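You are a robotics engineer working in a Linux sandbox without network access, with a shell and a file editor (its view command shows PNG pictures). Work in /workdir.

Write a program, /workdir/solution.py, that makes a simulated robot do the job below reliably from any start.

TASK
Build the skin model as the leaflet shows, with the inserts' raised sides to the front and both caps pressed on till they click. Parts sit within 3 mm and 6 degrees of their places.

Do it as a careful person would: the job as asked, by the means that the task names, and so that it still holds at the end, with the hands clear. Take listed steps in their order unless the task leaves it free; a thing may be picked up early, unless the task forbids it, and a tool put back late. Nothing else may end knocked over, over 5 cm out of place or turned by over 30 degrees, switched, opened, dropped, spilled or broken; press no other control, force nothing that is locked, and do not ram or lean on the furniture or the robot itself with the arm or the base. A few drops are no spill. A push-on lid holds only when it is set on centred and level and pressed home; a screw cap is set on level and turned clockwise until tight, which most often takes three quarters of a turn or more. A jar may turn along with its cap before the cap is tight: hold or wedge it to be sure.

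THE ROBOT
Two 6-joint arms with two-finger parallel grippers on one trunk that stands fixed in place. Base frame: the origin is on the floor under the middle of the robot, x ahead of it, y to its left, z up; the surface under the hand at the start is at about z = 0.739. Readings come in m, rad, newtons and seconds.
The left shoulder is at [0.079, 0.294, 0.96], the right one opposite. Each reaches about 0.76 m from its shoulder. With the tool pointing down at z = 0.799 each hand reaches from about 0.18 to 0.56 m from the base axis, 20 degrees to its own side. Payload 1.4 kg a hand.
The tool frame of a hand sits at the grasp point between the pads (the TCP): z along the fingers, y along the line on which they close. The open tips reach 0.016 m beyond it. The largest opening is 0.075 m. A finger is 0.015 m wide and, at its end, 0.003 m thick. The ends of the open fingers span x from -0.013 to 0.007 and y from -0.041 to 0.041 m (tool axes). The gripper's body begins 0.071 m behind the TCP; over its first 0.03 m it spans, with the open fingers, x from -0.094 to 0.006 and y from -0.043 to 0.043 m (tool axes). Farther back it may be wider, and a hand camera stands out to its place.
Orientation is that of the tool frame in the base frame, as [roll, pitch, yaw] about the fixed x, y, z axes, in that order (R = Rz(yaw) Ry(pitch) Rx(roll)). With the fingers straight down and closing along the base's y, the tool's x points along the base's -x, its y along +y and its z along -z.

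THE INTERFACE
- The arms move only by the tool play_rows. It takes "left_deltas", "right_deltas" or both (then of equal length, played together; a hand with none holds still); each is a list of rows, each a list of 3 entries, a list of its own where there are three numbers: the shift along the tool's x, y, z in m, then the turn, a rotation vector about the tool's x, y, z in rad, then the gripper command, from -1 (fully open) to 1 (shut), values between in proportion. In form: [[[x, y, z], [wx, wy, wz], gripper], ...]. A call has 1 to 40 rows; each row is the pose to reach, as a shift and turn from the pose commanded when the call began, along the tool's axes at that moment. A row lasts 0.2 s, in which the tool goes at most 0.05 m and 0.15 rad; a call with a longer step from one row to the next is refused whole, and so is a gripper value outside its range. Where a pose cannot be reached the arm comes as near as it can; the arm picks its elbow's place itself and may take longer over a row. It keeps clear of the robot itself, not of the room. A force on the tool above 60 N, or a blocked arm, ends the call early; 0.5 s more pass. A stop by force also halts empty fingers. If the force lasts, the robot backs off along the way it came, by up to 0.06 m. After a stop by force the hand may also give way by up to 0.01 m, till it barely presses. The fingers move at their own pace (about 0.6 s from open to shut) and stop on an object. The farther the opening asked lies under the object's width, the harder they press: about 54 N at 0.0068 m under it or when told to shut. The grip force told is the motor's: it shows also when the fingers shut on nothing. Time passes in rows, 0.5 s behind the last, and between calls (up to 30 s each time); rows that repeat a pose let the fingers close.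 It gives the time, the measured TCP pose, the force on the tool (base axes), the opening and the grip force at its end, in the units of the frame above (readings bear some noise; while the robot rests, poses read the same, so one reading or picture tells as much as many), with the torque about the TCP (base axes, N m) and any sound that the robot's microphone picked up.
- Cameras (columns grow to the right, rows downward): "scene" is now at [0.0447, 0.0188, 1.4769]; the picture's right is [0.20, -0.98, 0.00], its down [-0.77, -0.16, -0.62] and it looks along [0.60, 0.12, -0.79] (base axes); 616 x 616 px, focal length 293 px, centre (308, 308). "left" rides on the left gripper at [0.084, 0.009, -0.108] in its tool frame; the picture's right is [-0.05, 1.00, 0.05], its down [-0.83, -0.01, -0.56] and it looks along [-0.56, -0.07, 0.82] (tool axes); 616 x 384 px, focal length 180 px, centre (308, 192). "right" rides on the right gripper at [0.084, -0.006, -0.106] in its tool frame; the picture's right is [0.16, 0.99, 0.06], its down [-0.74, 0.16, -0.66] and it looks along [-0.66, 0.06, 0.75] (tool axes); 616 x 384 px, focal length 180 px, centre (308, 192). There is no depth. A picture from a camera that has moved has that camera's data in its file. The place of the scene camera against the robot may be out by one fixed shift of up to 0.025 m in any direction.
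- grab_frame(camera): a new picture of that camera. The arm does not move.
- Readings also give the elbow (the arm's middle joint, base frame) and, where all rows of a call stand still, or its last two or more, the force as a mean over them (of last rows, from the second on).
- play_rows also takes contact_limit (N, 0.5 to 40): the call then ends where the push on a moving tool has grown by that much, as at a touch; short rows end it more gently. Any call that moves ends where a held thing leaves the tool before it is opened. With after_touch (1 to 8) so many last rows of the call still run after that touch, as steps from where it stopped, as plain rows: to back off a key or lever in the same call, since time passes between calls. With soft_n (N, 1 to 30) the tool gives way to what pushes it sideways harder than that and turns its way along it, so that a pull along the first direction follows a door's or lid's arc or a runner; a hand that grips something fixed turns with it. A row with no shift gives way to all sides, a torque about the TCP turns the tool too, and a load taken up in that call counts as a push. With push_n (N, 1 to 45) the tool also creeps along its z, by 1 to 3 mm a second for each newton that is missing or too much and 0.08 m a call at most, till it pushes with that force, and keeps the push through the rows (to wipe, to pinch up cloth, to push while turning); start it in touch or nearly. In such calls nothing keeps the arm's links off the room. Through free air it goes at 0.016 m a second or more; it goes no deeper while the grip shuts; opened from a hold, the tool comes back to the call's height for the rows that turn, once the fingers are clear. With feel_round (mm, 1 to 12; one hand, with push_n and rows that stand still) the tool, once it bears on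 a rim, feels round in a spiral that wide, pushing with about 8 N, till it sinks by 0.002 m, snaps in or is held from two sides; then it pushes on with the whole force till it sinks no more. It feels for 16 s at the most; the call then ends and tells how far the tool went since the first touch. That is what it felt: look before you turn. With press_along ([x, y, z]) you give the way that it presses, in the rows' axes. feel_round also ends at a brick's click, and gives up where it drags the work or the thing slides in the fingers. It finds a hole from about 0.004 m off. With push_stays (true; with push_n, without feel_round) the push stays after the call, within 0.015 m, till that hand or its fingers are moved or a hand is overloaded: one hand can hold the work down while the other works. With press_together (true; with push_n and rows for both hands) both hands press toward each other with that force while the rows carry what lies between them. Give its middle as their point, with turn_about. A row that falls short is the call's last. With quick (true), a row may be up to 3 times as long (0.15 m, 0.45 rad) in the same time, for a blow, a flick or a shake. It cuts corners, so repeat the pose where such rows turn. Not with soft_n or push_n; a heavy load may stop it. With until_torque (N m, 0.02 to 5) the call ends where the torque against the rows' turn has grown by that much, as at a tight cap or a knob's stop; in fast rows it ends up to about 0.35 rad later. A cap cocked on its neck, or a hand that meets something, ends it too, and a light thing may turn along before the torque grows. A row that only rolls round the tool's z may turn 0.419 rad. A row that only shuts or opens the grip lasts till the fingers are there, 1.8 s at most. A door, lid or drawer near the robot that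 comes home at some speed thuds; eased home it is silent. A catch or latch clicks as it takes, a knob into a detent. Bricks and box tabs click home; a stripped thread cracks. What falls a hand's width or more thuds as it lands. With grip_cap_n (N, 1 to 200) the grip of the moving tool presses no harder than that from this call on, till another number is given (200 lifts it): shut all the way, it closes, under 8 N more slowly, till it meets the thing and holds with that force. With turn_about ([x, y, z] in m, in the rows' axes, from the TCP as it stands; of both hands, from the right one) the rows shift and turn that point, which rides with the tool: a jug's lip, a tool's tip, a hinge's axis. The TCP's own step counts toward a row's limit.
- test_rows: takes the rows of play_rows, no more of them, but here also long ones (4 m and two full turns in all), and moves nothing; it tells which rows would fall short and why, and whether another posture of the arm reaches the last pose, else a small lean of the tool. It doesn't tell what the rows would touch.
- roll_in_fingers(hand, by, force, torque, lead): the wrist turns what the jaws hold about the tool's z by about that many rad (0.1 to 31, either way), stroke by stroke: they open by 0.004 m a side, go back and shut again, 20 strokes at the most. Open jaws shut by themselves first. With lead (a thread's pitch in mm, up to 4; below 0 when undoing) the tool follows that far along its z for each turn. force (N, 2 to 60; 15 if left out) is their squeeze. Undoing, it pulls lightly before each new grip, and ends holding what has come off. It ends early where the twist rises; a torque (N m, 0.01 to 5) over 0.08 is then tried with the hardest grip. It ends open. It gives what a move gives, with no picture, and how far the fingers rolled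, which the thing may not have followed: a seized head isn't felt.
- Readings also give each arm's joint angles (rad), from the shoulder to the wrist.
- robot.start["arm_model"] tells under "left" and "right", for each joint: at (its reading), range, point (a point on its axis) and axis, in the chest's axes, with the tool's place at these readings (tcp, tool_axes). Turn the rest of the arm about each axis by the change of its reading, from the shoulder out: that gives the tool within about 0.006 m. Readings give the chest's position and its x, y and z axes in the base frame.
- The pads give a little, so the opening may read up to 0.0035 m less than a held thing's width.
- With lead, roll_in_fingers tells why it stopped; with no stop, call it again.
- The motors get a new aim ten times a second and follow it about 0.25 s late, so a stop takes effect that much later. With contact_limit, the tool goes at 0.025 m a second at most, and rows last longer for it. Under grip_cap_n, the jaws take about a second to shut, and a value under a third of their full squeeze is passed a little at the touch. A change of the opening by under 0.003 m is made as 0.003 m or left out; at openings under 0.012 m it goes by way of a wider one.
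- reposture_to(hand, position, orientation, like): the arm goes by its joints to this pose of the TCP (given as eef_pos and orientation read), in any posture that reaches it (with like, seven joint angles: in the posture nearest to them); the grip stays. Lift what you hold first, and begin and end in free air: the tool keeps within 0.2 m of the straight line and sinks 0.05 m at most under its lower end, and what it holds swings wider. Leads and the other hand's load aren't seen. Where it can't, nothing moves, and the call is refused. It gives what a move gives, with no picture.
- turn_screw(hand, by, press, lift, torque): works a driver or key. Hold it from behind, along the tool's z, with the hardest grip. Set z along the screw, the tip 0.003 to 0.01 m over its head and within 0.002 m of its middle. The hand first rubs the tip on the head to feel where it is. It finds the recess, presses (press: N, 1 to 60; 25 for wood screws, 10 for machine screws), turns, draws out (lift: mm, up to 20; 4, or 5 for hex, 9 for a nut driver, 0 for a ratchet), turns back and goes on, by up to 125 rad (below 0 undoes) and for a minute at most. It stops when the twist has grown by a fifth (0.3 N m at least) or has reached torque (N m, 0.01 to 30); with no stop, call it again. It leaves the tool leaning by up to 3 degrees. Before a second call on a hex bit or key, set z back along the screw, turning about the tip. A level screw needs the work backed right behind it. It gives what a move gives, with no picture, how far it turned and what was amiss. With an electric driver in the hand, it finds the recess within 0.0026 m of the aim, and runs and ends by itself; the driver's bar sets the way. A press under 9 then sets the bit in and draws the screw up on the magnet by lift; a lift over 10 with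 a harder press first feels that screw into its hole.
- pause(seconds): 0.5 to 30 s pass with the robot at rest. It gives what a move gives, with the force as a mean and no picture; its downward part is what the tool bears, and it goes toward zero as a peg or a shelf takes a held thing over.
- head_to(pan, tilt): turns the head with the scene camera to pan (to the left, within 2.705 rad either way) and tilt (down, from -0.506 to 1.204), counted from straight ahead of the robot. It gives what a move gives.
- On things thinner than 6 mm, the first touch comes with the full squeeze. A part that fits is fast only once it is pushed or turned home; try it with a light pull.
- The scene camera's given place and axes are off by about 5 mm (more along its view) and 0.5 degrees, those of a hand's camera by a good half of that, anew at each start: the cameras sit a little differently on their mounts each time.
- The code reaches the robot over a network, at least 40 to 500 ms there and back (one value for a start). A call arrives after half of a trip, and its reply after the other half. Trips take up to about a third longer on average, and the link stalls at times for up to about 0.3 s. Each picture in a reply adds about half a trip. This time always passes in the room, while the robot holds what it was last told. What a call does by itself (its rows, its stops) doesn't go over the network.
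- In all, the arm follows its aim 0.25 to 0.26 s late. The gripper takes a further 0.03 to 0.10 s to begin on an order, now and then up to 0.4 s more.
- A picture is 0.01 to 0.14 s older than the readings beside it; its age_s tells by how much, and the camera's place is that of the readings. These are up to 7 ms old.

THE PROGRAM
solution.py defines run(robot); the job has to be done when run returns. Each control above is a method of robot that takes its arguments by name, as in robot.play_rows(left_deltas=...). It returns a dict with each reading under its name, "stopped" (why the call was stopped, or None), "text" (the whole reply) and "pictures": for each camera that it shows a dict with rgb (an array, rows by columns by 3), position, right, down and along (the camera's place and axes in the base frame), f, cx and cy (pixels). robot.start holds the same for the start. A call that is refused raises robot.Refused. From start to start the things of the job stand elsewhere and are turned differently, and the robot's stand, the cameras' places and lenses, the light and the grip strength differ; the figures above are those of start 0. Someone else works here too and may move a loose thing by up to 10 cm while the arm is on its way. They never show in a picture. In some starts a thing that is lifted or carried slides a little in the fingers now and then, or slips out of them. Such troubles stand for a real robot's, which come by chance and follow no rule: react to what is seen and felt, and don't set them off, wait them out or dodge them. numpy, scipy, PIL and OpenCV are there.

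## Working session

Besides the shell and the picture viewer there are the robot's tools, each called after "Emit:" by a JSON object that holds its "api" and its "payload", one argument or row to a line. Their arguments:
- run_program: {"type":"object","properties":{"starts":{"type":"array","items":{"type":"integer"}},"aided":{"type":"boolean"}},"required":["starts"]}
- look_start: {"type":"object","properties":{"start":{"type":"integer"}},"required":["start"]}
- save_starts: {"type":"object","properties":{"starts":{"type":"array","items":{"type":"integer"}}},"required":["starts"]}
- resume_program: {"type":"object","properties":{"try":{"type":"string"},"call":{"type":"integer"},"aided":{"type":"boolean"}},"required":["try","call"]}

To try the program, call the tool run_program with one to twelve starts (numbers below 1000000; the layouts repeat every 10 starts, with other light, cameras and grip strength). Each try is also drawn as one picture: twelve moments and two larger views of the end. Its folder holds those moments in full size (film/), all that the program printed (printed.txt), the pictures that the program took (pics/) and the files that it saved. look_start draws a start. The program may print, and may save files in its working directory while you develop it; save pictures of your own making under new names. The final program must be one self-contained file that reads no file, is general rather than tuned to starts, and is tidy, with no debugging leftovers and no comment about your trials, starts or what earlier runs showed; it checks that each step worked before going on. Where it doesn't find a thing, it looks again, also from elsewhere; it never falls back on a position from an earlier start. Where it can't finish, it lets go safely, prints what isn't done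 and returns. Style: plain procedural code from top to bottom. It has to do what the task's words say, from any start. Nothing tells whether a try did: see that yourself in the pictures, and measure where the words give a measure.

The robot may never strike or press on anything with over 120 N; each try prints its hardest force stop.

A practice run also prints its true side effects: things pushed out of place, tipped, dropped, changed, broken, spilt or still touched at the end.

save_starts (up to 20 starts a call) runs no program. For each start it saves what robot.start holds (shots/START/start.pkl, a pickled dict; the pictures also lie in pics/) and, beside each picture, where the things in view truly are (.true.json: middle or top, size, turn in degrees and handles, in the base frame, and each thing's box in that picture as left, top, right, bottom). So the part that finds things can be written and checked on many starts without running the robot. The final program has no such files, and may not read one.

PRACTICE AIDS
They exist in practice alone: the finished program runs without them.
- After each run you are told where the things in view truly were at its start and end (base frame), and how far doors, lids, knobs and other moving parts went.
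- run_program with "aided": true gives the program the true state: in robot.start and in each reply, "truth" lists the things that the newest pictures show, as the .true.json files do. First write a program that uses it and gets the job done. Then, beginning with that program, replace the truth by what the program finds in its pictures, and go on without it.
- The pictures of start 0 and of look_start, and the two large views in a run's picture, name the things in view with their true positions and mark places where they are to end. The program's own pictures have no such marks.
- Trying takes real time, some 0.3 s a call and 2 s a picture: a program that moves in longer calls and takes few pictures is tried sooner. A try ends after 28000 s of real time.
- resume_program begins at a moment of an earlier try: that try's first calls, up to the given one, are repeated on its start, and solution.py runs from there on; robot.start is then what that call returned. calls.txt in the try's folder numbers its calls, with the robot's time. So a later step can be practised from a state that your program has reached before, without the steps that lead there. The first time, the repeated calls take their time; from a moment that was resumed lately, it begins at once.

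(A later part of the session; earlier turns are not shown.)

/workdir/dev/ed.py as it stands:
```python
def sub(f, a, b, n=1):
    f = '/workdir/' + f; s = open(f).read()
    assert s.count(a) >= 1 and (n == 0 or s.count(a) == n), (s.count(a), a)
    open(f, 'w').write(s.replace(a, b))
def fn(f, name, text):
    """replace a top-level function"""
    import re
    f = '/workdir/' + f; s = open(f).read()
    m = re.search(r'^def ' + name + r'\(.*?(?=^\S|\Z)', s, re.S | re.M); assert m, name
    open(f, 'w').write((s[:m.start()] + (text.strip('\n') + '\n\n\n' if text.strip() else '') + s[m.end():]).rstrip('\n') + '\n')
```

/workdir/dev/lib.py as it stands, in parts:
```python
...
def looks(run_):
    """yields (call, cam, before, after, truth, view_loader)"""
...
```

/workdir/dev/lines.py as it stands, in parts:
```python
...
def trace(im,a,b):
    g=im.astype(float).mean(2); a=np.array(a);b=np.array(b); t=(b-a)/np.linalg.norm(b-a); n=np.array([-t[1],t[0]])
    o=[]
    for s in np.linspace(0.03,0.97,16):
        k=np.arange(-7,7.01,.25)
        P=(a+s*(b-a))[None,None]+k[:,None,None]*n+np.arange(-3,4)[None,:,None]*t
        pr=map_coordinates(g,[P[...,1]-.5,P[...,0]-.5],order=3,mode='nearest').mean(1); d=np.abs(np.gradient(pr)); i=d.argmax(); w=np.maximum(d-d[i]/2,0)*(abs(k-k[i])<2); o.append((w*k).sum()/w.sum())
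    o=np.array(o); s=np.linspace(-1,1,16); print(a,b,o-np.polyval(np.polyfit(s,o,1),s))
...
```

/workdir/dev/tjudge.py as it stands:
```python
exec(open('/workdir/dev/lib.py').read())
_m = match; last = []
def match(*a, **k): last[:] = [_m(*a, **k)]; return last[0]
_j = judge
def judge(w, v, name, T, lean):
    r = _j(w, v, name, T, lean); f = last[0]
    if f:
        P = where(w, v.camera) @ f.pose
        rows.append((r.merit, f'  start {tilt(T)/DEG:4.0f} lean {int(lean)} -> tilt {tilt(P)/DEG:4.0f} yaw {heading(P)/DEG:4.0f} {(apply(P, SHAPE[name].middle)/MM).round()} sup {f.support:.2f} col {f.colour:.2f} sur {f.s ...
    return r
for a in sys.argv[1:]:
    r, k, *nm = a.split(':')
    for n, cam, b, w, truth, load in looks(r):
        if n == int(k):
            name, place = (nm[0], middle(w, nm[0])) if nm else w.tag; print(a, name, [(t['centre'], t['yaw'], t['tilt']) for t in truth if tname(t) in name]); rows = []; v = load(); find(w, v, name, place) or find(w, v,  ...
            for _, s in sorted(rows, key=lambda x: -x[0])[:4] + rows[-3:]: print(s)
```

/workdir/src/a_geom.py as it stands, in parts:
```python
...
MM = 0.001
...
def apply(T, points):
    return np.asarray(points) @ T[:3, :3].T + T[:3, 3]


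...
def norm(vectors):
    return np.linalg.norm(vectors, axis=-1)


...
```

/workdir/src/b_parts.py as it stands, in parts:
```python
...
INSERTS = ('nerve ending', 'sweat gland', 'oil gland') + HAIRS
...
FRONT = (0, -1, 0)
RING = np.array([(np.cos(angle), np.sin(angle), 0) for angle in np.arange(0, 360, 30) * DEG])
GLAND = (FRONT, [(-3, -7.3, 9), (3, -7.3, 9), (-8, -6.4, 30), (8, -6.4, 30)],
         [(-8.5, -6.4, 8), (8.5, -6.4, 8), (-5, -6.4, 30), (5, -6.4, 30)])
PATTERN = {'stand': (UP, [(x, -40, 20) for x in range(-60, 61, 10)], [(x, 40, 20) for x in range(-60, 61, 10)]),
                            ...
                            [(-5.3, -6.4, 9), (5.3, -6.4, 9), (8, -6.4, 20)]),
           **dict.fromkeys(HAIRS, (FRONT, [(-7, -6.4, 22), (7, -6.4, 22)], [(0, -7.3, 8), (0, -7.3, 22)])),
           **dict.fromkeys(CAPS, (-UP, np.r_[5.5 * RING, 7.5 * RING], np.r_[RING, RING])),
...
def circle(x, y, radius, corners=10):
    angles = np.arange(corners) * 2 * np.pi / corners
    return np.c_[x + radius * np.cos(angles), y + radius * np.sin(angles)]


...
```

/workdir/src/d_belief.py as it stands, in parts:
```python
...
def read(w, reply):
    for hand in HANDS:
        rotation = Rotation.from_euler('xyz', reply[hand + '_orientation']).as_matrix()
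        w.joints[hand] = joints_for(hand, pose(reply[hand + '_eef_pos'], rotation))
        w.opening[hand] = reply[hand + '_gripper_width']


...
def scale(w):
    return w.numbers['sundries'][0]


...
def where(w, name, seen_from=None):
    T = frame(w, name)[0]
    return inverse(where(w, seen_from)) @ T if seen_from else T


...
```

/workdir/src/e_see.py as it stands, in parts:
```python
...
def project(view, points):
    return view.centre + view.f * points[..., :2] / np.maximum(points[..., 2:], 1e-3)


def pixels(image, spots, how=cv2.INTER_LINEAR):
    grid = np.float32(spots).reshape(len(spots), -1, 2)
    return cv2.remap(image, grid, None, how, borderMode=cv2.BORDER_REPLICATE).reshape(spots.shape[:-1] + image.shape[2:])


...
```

Emit:
{"api": "run_program", "payload": {
  "starts": [21,23,25,27],
  "aided": true
}}

```text
start 21: the program ran to its end; ended at 804 s after 371 calls; force stops 0; side effects: none; picture: runs/020_start21/film.png
truly, at the start (base frame, m): skin model stand middle [0.557, 0.004, 0.81], turned -101.0 degrees; muscle layer middle [0.49, 0.319, 0.759], turned -86.0 degrees; fat layer middle [0.573, 0.323, 0.765], turned -88.0 degrees; dermis layer middle [0.656, 0.327, 0.771], turned -87.0 degrees; epidermis layer middle [0.633, -0.25, 0.757], turned -92.0 degrees; hair follicle insert middle [0.55, -0.17, 0.79], turned -87.0 degrees; oil gland insert middle [0.471, -0.329, 0.769], turned -94.0 degrees; sweat gland insert middle [0.472, -0.222, 0.769], turned -93.0 degrees; hair follicle insert middle [0.549, -0.329, 0.79], turned -91.0 degrees; nerve ending insert middle [0.471, -0.276, 0.769], turned -92.0 degrees; mole cap middle [0.55, -0.223, 0.758], turned -90.0 degrees; pimple cap middle [0.549, -0.276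, 0.758], turned -90.0 degrees; blue plug middle [0.428, -0.503, 0.753], turned 82.0 degrees; blue plug middle [0.429, -0.477, 0.753], turned 84.0 degrees; yellow plug middle [0.453, -0.519, 0.753], turned -71.0 degrees; yellow plug middle [0.454, -0.461, 0.753], turned 84.0 degrees
truly, at the end (base frame, m): skin model stand middle [0.347, 0.013, 0.81], turned -90.0 degrees; muscle layer middle [0.347, 0.014, 0.774], turned -90.0 degrees; fat layer middle [0.347, 0.014, 0.797], turned -91.0 degrees; dermis layer middle [0.347, 0.014, 0.831], turned -91.0 degrees; epidermis layer middle [0.635, -0.251, 0.757], turned -93.0 degrees; hair follicle insert middle [0.334, 0.072, 0.854], turned -91.0 degrees; oil gland insert middle [0.283, -0.24, 0.765], turned 88.0 degrees; sweat gland insert middle [0.332, 0.014, 0.833], turned -91.0 degrees; hair follicle insert middle [0.331, -0.013, 0.854], turned -92.0 degrees; nerve ending insert middle [0.33, -0.042, 0.833], turned -92.0 degrees; mole cap middle [0.553, -0.222, 0.758], turned -91.0 degrees; pimple cap middle [0.552, -0.276, 0.758], turned -91.0 degrees; blue plug middle [0.428, -0.503, 0.753], turned 82.0 degrees; blue plug middle [0.429, -0.477, 0.753], turned 84.0 degrees; yellow plug middle [0.453, -0.519, 0.753], turned -71.0 degrees; yellow plug middle [0.454, -0.461, 0.753], turned 84.0 degrees
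truly, parts that move: ring light dimmer dial turns from 0 (shut) to 180 (open) degrees: 180 at the start, 180 to 180 on the way, 180 at the end
cpu 52 looks 120 ['296 left hair slipped out of the fingers', '359 oil gland lies where the fingers can', '361 oil gland lies where the fingers can', '363 oil gland lies where the fingers can', '365 oil gland lies where the fingers can', '367 oil gland lies where the fingers can', '369 oil gland lies where the fingers can', '371 ## Not fitted: oil gland, epidermis,']

start 23: the program ran to its end; ended at 1034 s after 405 calls; force stops 0; side effects: none; picture: runs/020_start23/film.png
truly, at the start (base frame, m): skin model stand middle [0.486, 0.006, 0.805], turned -101.0 degrees; muscle layer middle [0.5, 0.316, 0.753], turned -81.0 degrees; fat layer middle [0.582, 0.328, 0.759], turned -83.0 degrees; dermis layer middle [0.663, 0.34, 0.765], turned -81.0 degrees; epidermis layer middle [0.617, -0.264, 0.751], turned -94.0 degrees; hair follicle insert middle [0.537, -0.187, 0.784], turned -89.0 degrees; oil gland insert middle [0.455, -0.334, 0.762], turned -95.0 degrees; sweat gland insert middle [0.458, -0.233, 0.762], turned -95.0 degrees; hair follicle insert middle [0.532, -0.336, 0.784], turned -93.0 degrees; nerve ending insert middle [0.456, -0.284, 0.762], turned -94.0 degrees; mole cap middle [0.536, -0.236, 0.752], turned -92.0 degrees; pimple cap middle [0.534, -0.287, 0.752], turned -92.0 degrees; insert tray middle [0.535, -0.261, 0.746], turned -92.0 degrees; green plug middle [0.484, -0.42, 0.747], turned -89.0 degrees; red plug middle [0.458, -0.434, 0.747], turned -81.0 degrees; orange plug middle [0.51, -0.405, 0.747], turned 83.0 degrees
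truly, at the end (base frame, m): 
cpu 65 looks 139 ['392 oil gland lies where the fingers can', '394 left hair lies where the fingers can', '396 left hair lies where the fingers can', '398 left hair lies where the fingers can', '400 left hair lies where the fingers can', '402 left hair lies where the fingers can', '404 left hair lies where the fingers can', '405 ## Not fitted: oil gland, left hair,']

start 25: the program ran to its end; ended at 2267 s after 671 calls; force stops 0; side effects: none; picture: runs/020_start25/film.png
truly, at the start (base frame, m): skin model stand middle [0.482, 0.072, 0.813], turned -114.0 degrees; muscle layer middle [0.493, 0.387, 0.761], turned -99.0 degrees; fat layer middle [0.572, 0.372, 0.767], turned -101.0 degrees; dermis layer middle [0.651, 0.358, 0.773], turned -100.0 degrees; epidermis layer middle [0.581, -0.212, 0.759], turned -100.0 degrees; hair follicle insert middle [0.514, -0.122, 0.793], turned -95.0 degrees; oil gland insert middle [0.415, -0.266, 0.771], turned -102.0 degrees; sweat gland insert middle [0.432, -0.162, 0.771], turned -102.0 degrees; hair follicle insert middle [0.49, -0.278, 0.793], turned -100.0 degrees; nerve ending insert middle [0.423, -0.215, 0.771], turned -101.0 degrees; mole cap middle [0.506, -0.173, 0.76], turned -99.0 degrees; pimple cap middle [0.498, -0.226, 0.76], turned -99.0 degrees; blue plug middle [0.366, -0.426, 0.755], turned 77.0 degrees; blue plug middle [0.369, -0.4, 0.755], turned 79.0 degrees; yellow plug middle [0.389, -0.445, 0.755], turned -73.0 degrees; red plug middle [0.412, -0.464, 0.755], turned -88.0 degrees
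truly, at the end (base frame, m): skin model stand middle [0.319, 0.041, 0.813], turned -90.0 degrees; muscle layer middle [0.32, 0.04, 0.777], turned -90.0 degrees; fat layer middle [0.319, 0.042, 0.8], turned -90.0 degrees; dermis layer middle [0.319, 0.042, 0.836], turned -90.0 degrees; epidermis layer middle [0.581, -0.212, 0.759], turned -100.0 degrees; hair follicle insert middle [0.378, 0.066, 0.779], turned 0.0 degrees; oil gland insert middle [0.303, 0.071, 0.837], turned -90.0 degrees; sweat gland insert middle [0.303, 0.042, 0.837], turned -90.0 degrees; hair follicle insert middle [0.304, 0.013, 0.859], turned -89.0 degrees; nerve ending insert middle [0.303, -0.017, 0.837], turned -90.0 degrees; mole cap middle [0.506, -0.173, 0.76], turned -99.0 degrees; pimple cap middle [0.498, -0.226, 0.76], turned -99.0 degrees; blue plug middle [0.366, -0.426, 0.755], turned 77.0 degrees; yellow plug middle [0.389, -0.445, 0.755], turned -73.0 degrees; blue plug middle [0.369, -0.4, 0.755], turned 79.0 degrees; red plug middle [0.412, -0.464, 0.755], turned -88.0 degrees
cpu 220 looks 277 ['482 left hair was not found.', '518 left hair was not found.', '554 left hair was not found.', '588 left hair was not found.', '618 left hair was not found.', '633 left hair is not where it was.', '670 left hair was not found.', '671 ## Not fitted: left hair, epidermis,']

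start 27: the program ran to its end; ended at 998 s after 429 calls; force stops 0; side effects: none; picture: runs/020_start27/film.png
truly, at the start (base frame, m): skin model stand middle [0.478, 0.12, 0.799], turned -117.0 degrees; muscle layer middle [0.437, 0.399, 0.747], turned -93.0 degrees; fat layer middle [0.518, 0.393, 0.753], turned -95.0 degrees; dermis layer middle [0.599, 0.388, 0.759], turned -93.0 degrees; epidermis layer middle [0.577, -0.178, 0.745], turned -93.0 degrees; hair follicle insert middle [0.498, -0.1, 0.778], turned -88.0 degrees; oil gland insert middle [0.417, -0.249, 0.757], turned -95.0 degrees; sweat gland insert middle [0.42, -0.148, 0.757], turned -95.0 degrees; hair follicle insert middle [0.494, -0.251, 0.778], turned -93.0 degrees; nerve ending insert middle [0.419, -0.199, 0.757], turned -94.0 degrees; mole cap middle [0.497, -0.15, 0.746], turned -92.0 degrees; pimple cap middle [0.495, -0.201, 0.746], turned -92.0 degrees; blue plug middle [0.375, -0.406, 0.741], turned -77.0 degrees; blue plug middle [0.376, -0.38, 0.741], turned -82.0 degrees; yellow plug middle [0.4, -0.423, 0.741], turned -69.0 degrees; yellow plug middle [0.402, -0.365, 0.741], turned 66.0 degrees
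truly, at the end (base frame, m): skin model stand middle [0.345, 0.082, 0.799], turned -90.0 degrees; muscle layer middle [0.346, 0.082, 0.763], turned -90.0 degrees; fat layer middle [0.345, 0.082, 0.786], turned -90.0 degrees; dermis layer middle [0.346, 0.082, 0.821], turned -90.0 degrees; epidermis layer middle [0.577, -0.178, 0.745], turned -93.0 degrees; hair follicle insert middle [0.331, 0.053, 0.844], turned -90.0 degrees; oil gland insert middle [0.33, 0.111, 0.823], turned -91.0 degrees; sweat gland insert middle [0.331, 0.083, 0.823], turned -90.0 degrees; hair follicle insert middle [0.291, -0.241, 0.774], turned -89.0 degrees; nerve ending insert middle [0.33, 0.024, 0.823], turned -88.0 degrees; mole cap middle [0.497, -0.15, 0.746], turned -92.0 degrees; pimple cap middle [0.495, -0.201, 0.746], turned -92.0 degrees; blue plug middle [0.375, -0.406, 0.741], turned -77.0 degrees; yellow plug middle [0.4, -0.423, 0.741], turned -69.0 degrees; blue plug middle [0.376, -0.38, 0.741], turned -82.0 degrees; red plug middle [0.425, -0.44, 0.741], turned -86.0 degrees
cpu 40 looks 127 ['379 right arm did not get where it was s', '387 right arm did not get where it was s', '395 right arm did not get where it was s', '403 right arm did not get where it was s', '411 right arm did not get where it was s', '419 right arm did not get where it was s', '427 right arm did not get where it was s', '429 ## Not fitted: left hair, epidermis,']
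```

```bash
cd /workdir && cat > dev/rec.sh <<'EOF'
# rec.sh run [maxlines per drop]: condensed recovery story
awk -v M=${2:-14} '/DROP|slipped/{f=1;n=0} /STEP/{f=0} f && /DROP|find|##|plan_re| pick|!!|on_seat T/ && !/left the tool|slipped/ {if (n++<M) print}' $1/trace.txt | sed -e 's/  */ /g' -e 's/.*approached as far as the arm can//' -e 's/Trying again: the//' | cut -c1-130
EOF
for s in 21 23 27; do echo == $s; sh dev/rec.sh runs/020_start$s; done
```

```text
== 21
 107 ==== DROP dermis
 113 find dermis True [543. 316. 766.] -99 1 ([0.551, 0.313, 0.771], -100.0, 0)
 115 find dermis True [543. 317. 766.] -99 1 ([0.551, 0.313, 0.771], -100.0, 0)
 115 pick dermis left
 151 on_seat True [(0.9, 0.95, 1.6), (0.9, 0.95, 3.3), (0.9, 0.95, 6.0)]
 214 ==== DROP oil gland
 217 !! None ['heard: thud']
 221 find oil gland False ([0.409, -0.128, 0.757], 95.0, 90)
 221 find oil gland True [ 405. -125. 753.] -25 90 ([0.409, -0.128, 0.757], 95.0, 90)
 223 find oil gland True [ 405. -125. 753.] 26 90 ([0.409, -0.128, 0.757], 95.0, 90)
 223 plan_rearrangement oil gland
 223 pick oil gland right
 242 find oil gland True [ 281. -238. 765.] 88 179 ([0.283, -0.24, 0.765], 88.0, 180)
 244 find oil gland True [ 281. -238. 764.] -91 1 ([0.283, -0.24, 0.765], 88.0, 180)
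 246 find oil gland True [ 281. -238. 763.] 89 178 ([0.283, -0.24, 0.765], 88.0, 180)
 248 find oil gland True [ 282. -237. 762.] -91 0 ([0.283, -0.24, 0.765], 88.0, 180)
 250 find oil gland True [ 281. -238. 764.] 89 179 ([0.283, -0.24, 0.765], 88.0, 180)
 252 find oil gland True [ 281. -238. 765.] 88 179 ([0.283, -0.24, 0.765], 88.0, 180)
 252 plan_rearrangement oil gland
 252 ##  oil gland lies where the fingers cannot take it.
 254 find oil gland True [ 281. -238. 764.] 88 179 ([0.283, -0.24, 0.765], 88.0, 180)
 292 ==== DROP left hair
 299 find left hair True [568. -91. 745.] -14 90 ([0.576, -0.079, 0.753], -16.0, 90) ([0.331, -0.013, 0.854], -91.0, 0)
 301 find left hair True [568. -90. 746.] -14 90 ([0.576, -0.079, 0.753], -16.0, 90) ([0.331, -0.013, 0.854], -91.0, 0)
 301 plan_rearrangement left hair
 301 pick left hair right
 318 find left hair True [ 358. -299. 751.] 5 90 ([0.356, -0.281, 0.753], 4.0, 90) ([0.331, -0.013, 0.854], -91.0, 0)
 318 plan_rearrangement left hair
 318 pick left hair right
 334 find left hair True [ 358. -354. 763.] -49 0 ([0.356, -0.358, 0.786], -51.0, 0) ([0.331, -0.013, 0.854], -91.0, 0)
 334 pick left hair right
 356 on_seat True [(1.0, 0.83, 1.9), (1.0, 0.82, 3.1), (0.63, 0.57, 2.8)]
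== 23
 62 ==== DROP fat
 68 find fat True [530. 277. 762.] -102 2 ([0.531, 0.264, 0.763], -104.0, 3)
 70 find fat True [529. 277. 762.] -102 2 ([0.531, 0.264, 0.763], -104.0, 3)
 70 pick fat left
 98 on_seat True [(0.97, 0.87, 2.1), (0.97, 0.88, 3.7), (0.97, 0.87, 6.3)]
 208 ==== DROP oil gland
 214 find oil gland False ([0.312, -0.141, 0.747], 156.0, 90)
 214 find oil gland True [ 320. -135. 745.] -23 90 ([0.312, -0.141, 0.747], 156.0, 90)
 216 find oil gland True [ 322. -134. 742.] -23 90 ([0.312, -0.141, 0.747], 156.0, 90)
 216 plan_rearrangement oil gland
 216 ##  oil gland lies where the fingers cannot take it.
 218 find oil gland True [ 323. -133. 741.] 156 89 ([0.312, -0.141, 0.747], 156.0, 90)
 220 find oil gland True [ 321. -133. 743.] -23 89 ([0.312, -0.141, 0.747], 156.0, 90)
 222 find oil gland True [ 319. -133. 745.] -22 90 ([0.312, -0.141, 0.747], 156.0, 90)
 222 plan_rearrangement oil gland
 222 pick oil gland right
 239 find oil gland True [ 237. -240. 759.] 89 1 ([0.226, -0.246, 0.759], 88.0, 180)
 241 find oil gland True [ 237. -240. 759.] 90 1 ([0.226, -0.246, 0.759], 88.0, 180)
 241 plan_rearrangement oil gland
 241 pick oil gland right
 353 ==== DROP left hair
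 360 find left hair True [ 554. -108. 743.] -49 90
 362 find left hair True [ 537. -103. 747.] -149 90
 364 find left hair True [ 537. -103. 748.] 66 90
 364 plan_rearrangement left hair
 364 pick left hair left
 368 ##  left hair is not where it was.
 372 find left hair True [596. -91. 748.] 12 90
 374 find left hair True [596. -91. 747.] -120 89
 374 plan_rearrangement left hair
 374 ##  left hair lies where the fingers cannot take it.
 376 find left hair True [595. -91. 748.] -176 90
 376 plan_rearrangement left hair
 376 ##  left hair lies where the fingers cannot take it.
 378 find left hair True [595. -92. 749.] 176 90
== 27
 39 ==== DROP muscle
 43 !! None ['heard: thud']
 47 find muscle True [377. 216. 761.] -92 5 ([0.38, 0.216, 0.761], -92.0, 5)
 49 find muscle True [377. 216. 761.] -92 5 ([0.38, 0.216, 0.761], -92.0, 5)
 49 pick muscle left
 73 on_seat True [(0.99, 0.93, 3.3), (0.98, 0.93, 6.1), (0.39, 0.45, 6.0)]
 194 ==== DROP oil gland
 196 !! None ['heard: thud']
 200 find oil gland False ([0.435, 0.06, 0.741], 41.0, 90)
 200 find oil gland True [428. 57. 741.] -140 90 ([0.435, 0.06, 0.741], 41.0, 90)
 204 find oil gland False ([0.435, 0.06, 0.741], 41.0, 90)
 204 find oil gland False ([0.435, 0.06, 0.741], 41.0, 90)
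 206 find oil gland True [419. 57. 751.] -102 61 ([0.435, 0.06, 0.741], 41.0, 90)
 208 find oil gland True [430. 59. 739.] 42 90 ([0.435, 0.06, 0.741], 41.0, 90)
 210 find oil gland False ([0.435, 0.06, 0.741], 41.0, 90)
 210 find oil gland False ([0.435, 0.06, 0.741], 41.0, 90)
 212 find oil gland True [428. 59. 742.] 42 90 ([0.435, 0.06, 0.741], 41.0, 90)
 214 find oil gland True [429. 59. 740.] 41 90 ([0.435, 0.06, 0.741], 41.0, 90)
 214 plan_rearrangement oil gland
 214 pick oil gland right
 233 find oil gland True [ 323. -240. 741.] 21 90 ([0.33, -0.239, 0.741], 21.0, 90)
 233 plan_rearrangement oil gland
 317 ==== DROP left hair
 320 !! None ['heard: thud']
 324 find left hair True [383. -70. 751.] -73 75 ([0.331, 0.053, 0.844], -90.0, 0) ([0.369, -0.064, 0.76], -74.0, 76)
 326 find left hair True [382. -71. 755.] -77 75 ([0.331, 0.053, 0.844], -90.0, 0) ([0.369, -0.064, 0.76], -74.0, 76)
 326 plan_rearrangement left hair
 326 pick left hair right
 342 find left hair True [ 281. -241. 757.] -88 0 ([0.331, 0.053, 0.844], -90.0, 0) ([0.291, -0.241, 0.774], -89.0, 0)
 342 pick left hair right
: row 1 (row 1: the arm would meet the robot's body; short by 0.007 m and 0.052 rad)"]
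 347 ##  right arm did not get where it was sent.
 350 pick left hair right
: row 1 (row 1: the arm would meet the robot's body; short by 0.012 m and 0.052 rad)"]
 355 ##  right arm did not get where it was sent.
 358 pick left hair right
: row 1 (row 1: the arm would meet the robot's body; short by 0.012 m and 0.052 rad)"]
 363 ##  right arm did not get where it was sent.
```

```bash
cd /workdir && grep -A8 "^ 342 .*pick" runs/020_start27/trace.txt | cut -c1-140; cat > tmp/t3.py <<'EOF'
exec(open('/workdir/dev/lib.py').read())
acc = {}
xs, zs = np.meshgrid(np.arange(-12, 12, .125), np.arange(39, -1, -.125))
P = np.dstack([xs, -7 + 0 * xs, zs]) * MM
for r in glob.glob('runs/016_*'):
    for n, cam, b, w, truth, load in looks(r):
        for name in INSERTS:
            if name in w.sure and w.parent.get(name) == 'table' and cam != 'scene':
                T = where(w, name, cam + ' camera')
                if norm(T[:3, 3]) < .2:
                    v = load(); acc.setdefault(name[-4:], []).append(pixels(v.rgb, project(v, apply(T, P * scale(w))), cv2.INTER_CUBIC))
ims = []
for k, a in acc.items():
    im = np.clip(np.mean(a, 0), 0, 255).astype(np.uint8)[..., ::-1].copy()
    for z in range(0, 40, 5):
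        for x in range(-10, 11, 5): cv2.circle(im, ((x + 12) * 8, (39 - z) * 8), 1, (255, 0, 255), -1)
    ims.append(im)
cv2.imwrite('t/a.png', np.hstack(ims))
EOF
./py tmp/t3.py
```

```text
 342  pick left hair right
 343   down r [ 275. -241.  805.] err [ 0.3  0.6 -1.3] 0.7 F [-0.  1.  2.]  
 344   grip r 45 44.7
 345   look r derm+ fat+ musc+(0.77 0.51 0.7 x2 n208) stan+ epid+ left+
 346   !! None ["right hand out of reach, approached as far as the arm can: row 1 (row 1: the arm would meet the robot's body; short by 0.00
 347 ## Trying again: the right arm did not get where it was sent.
 347 bring_stand
 347 fetch left hair
 347  locate left hair
```

View /workdir/t/a.png

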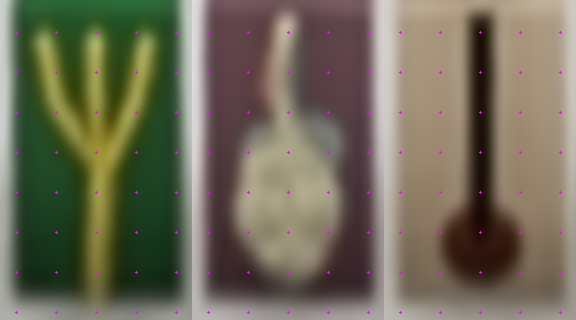

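```bash
cd /workdir && ./py dev/tjudge.py "runs/020_start21:244:oil gland" | head -5;  cat > tmp/e1.py <<'EOF'
from ed import *
sub('src/b_parts.py', """[(-3, -7.3, 9), (3, -7.3, 9), (-8, -6.4, 30), (8, -6.4, 30)],
         [(-8.5, -6.4, 8), (8.5, -6.4, 8), (-5, -6.4, 30), (5, -6.4, 30)])""", """[(-3.5, -7.3, 9.5), (3.5, -7.3, 9.5), (-8.5, -6.4, 28), (8.5, -6.4, 28)],
         [(-8.5, -6.4, 9), (8.5, -6.4, 9), (-3.8, -6.4, 27.5), (3.8, -6.4, 27.5)])""")
sub('src/b_parts.py', """(FRONT, [(-7, -6.4, 22), (7, -6.4, 22)], [(0, -7.3, 8), (0, -7.3, 22)])""", """(FRONT, [(-7, -6.4, 17), (7, -6.4, 17)], [(-2.7, -7.3, 8.5), (2.7, -7.3, 8.5)])""")
EOF
./py tmp/e1.py; ./py dev/tjudge.py "runs/020_start21:244:oil gland" | head -5; ./py dev/tjudge.py "runs/020_start21:248:oil gland" | head -4;  for n in 360 362 374; do ./py dev/tjudge.py "runs/020_start23:$n:left hair" | head -2; done; ./py dev/tjudge.py "runs/020_start27:204:oil gland" | head -3; ./py dev/ov.py runs/020_start23 t/a.png 1 360 374; ./py dev/ov.py runs/020_start27 t/b.png 1 204;  ./py -c "
import cv2,numpy as np
cv2.imwrite('t/a.png',np.hstack([cv2.imread('t/a.png'),cv2.imread('t/b.png')])[130:])"
```

```text
runs/020_start21:244:oil gland oil gland [([0.283, -0.24, 0.765], 88.0, 180)]
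runs/020_start21:244:oil gland oil gland [([0.283, -0.24, 0.765], 88.0, 180)]
runs/020_start21:248:oil gland oil gland [([0.283, -0.24, 0.765], 88.0, 180)]
runs/020_start23:360:left hair left hair []
runs/020_start23:362:left hair left hair []
runs/020_start23:374:left hair left hair []
runs/020_start27:204:oil gland oil gland [([0.435, 0.06, 0.741], 41.0, 90)]Traceback (most recent call last):
  File "/workdir/dev/tjudge.py", line 15, in <module>
    name, place = (nm[0], middle(w, nm[0])) if nm else w.tag; print(a, name, [(t['centre'], t['yaw'], t['tilt']) for t in truth if tname(t) in name]); rows = []; v = load(); find(w, v, name, place) or find(w, v, name, place, .14)
                                                                                                                                                                              ~~~~^^^^^^^^^^^^^^^^^^^
  File "/workdir/src/f_find.py", line 156, in find
    found = [judge(w, view, name, shifted(z=5 * MM * leaning) @ T, leaning, 2 * merit)
             ~~~~~^^^^^^^^^^^^^^^^^^^^^^^^^^^^^^^^^^^^^^^^^^^^^^^^^^^^^^^^^^^^^^^^^^^^
TypeError: judge() takes 5 positional arguments but 6 were given
Traceback (most recent call last):
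  File "/workdir/dev/tjudge.py", line 15, in <module>
    name, place = (nm[0], middle(w, nm[0])) if nm else w.tag; print(a, name, [(t['centre'], t['yaw'], t['tilt']) for t in truth if tname(t) in name]); rows = []; v = load(); find(w, v, name, place) or find(w, v, name, place, .14)
                                                                                                                                                                              ~~~~^^^^^^^^^^^^^^^^^^^
  File "/workdir/src/f_find.py", line 156, in find
    found = [judge(w, view, name, shifted(z=5 * MM * leaning) @ T, leaning, 2 * merit)
             ~~~~~^^^^^^^^^^^^^^^^^^^^^^^^^^^^^^^^^^^^^^^^^^^^^^^^^^^^^^^^^^^^^^^^^^^^
TypeError: judge() takes 5 positional arguments but 6 were given
Traceback (most recent call last):
  File "/workdir/dev/tjudge.py", line 15, in <module>
    name, place = (nm[0], middle(w, nm[0])) if nm else w.tag; print(a, name, [(t['centre'], t['yaw'], t['tilt']) for t in truth if tname(t) in name]); rows = []; v = load(); find(w, v, name, place) or find(w, v, name, place, .14)
                                                                                                                                                                              ~~~~^^^^^^^^^^^^^^^^^^^
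  File "/workdir/src/f_find.py", line 156, in find
    found = [judge(w, view, name, shifted(z=5 * MM * leaning) @ T, leaning, 2 * merit)
             ~~~~~^^^^^^^^^^^^^^^^^^^^^^^^^^^^^^^^^^^^^^^^^^^^^^^^^^^^^^^^^^^^^^^^^^^^
TypeError: judge() takes 5 positional arguments but 6 were given
Traceback (most recent call last):
  File "/workdir/dev/tjudge.py", line 15, in <module>
    name, place = (nm[0], middle(w, nm[0])) if nm else w.tag; print(a, name, [(t['centre'], t['yaw'], t['tilt']) for t in truth if tname(t) in name]); rows = []; v = load(); find(w, v, name, place) or find(w, v, name, place, .14)
                                                                                                                                                                              ~~~~^^^^^^^^^^^^^^^^^^^
  File "/workdir/src/f_find.py", line 156, in find
    found = [judge(w, view, name, shifted(z=5 * MM * leaning) @ T, leaning, 2 * merit)
             ~~~~~^^^^^^^^^^^^^^^^^^^^^^^^^^^^^^^^^^^^^^^^^^^^^^^^^^^^^^^^^^^^^^^^^^^^
TypeError: judge() takes 5 positional arguments but 6 were given
Traceback (most recent call last):
  File "/workdir/dev/tjudge.py", line 15, in <module>
    name, place = (nm[0], middle(w, nm[0])) if nm else w.tag; print(a, name, [(t['centre'], t['yaw'], t['tilt']) for t in truth if tname(t) in name]); rows = []; v = load(); find(w, v, name, place) or find(w, v, name, place, .14)
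                                                                                                                                                                              ~~~~^^^^^^^^^^^^^^^^^^^
  File "/workdir/src/f_find.py", line 156, in find
    found = [judge(w, view, name, shifted(z=5 * MM * leaning) @ T, leaning, 2 * merit)
             ~~~~~^^^^^^^^^^^^^^^^^^^^^^^^^^^^^^^^^^^^^^^^^^^^^^^^^^^^^^^^^^^^^^^^^^^^
TypeError: judge() takes 5 positional arguments but 6 were given
Traceback (most recent call last):
  File "/workdir/dev/tjudge.py", line 15, in <module>
    name, place = (nm[0], middle(w, nm[0])) if nm else w.tag; print(a, name, [(t['centre'], t['yaw'], t['tilt']) for t in truth if tname(t) in name]); rows = []; v = load(); find(w, v, name, place) or find(w, v, name, place, .14)
                                                                                                                                                                              ~~~~^^^^^^^^^^^^^^^^^^^
  File "/workdir/src/f_find.py", line 156, in find
    found = [judge(w, view, name, shifted(z=5 * MM * leaning) @ T, leaning, 2 * merit)
             ~~~~~^^^^^^^^^^^^^^^^^^^^^^^^^^^^^^^^^^^^^^^^^^^^^^^^^^^^^^^^^^^^^^^^^^^^
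TypeError: judge() takes 5 positional arguments but 6 were given
Traceback (most recent call last):
  File "/workdir/dev/tjudge.py", line 15, in <module>
    name, place = (nm[0], middle(w, nm[0])) if nm else w.tag; print(a, name, [(t['centre'], t['yaw'], t['tilt']) for t in truth if tname(t) in name]); rows = []; v = load(); find(w, v, name, place) or find(w, v, name, place, .14)
                                                                                                                                                                              ~~~~^^^^^^^^^^^^^^^^^^^
  File "/workdir/src/f_find.py", line 156, in find
    found = [judge(w, view, name, shifted(z=5 * MM * leaning) @ T, leaning, 2 * merit)
             ~~~~~^^^^^^^^^^^^^^^^^^^^^^^^^^^^^^^^^^^^^^^^^^^^^^^^^^^^^^^^^^^^^^^^^^^^
TypeError: judge() takes 5 positional arguments but 6 were given
```

View /workdir/t/a.png

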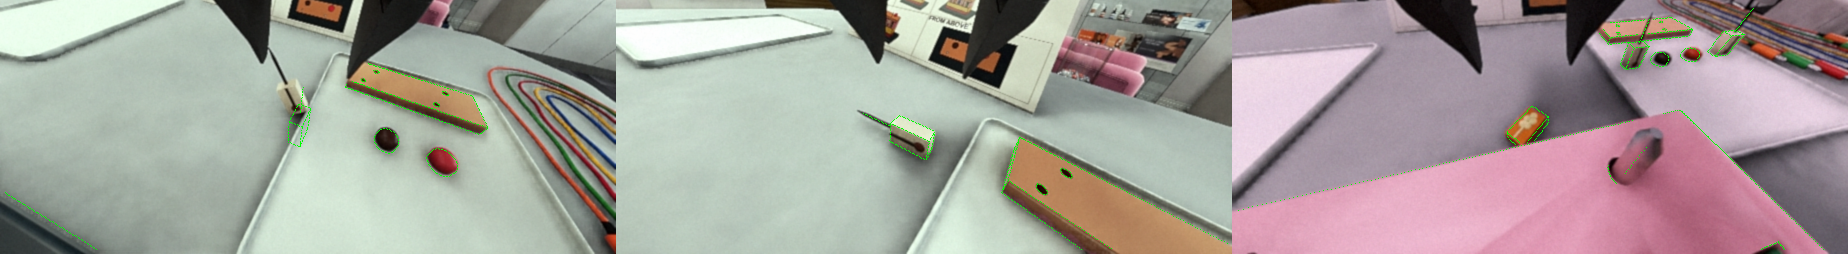

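```bash
cd /workdir && wc -l src/*.py && ls runs | tail -20
```

```text
   90 src/a_geom.py
  141 src/b_parts.py
   39 src/c_arm.py
  147 src/d_belief.py
  227 src/e_see.py
  212 src/f_find.py
  199 src/g_move.py
  159 src/h_look.py
  256 src/i_handle.py
  160 src/j_build.py
 1630 total
015_start7
015_start8
016_start10
016_start11
016_start12
016_start13
016_start14
016_start15
016_start17
016_start9
017_start17
018_start17
019_start20
019_start22
019_start24
019_start26
020_start21
020_start23
020_start25
020_start27
```

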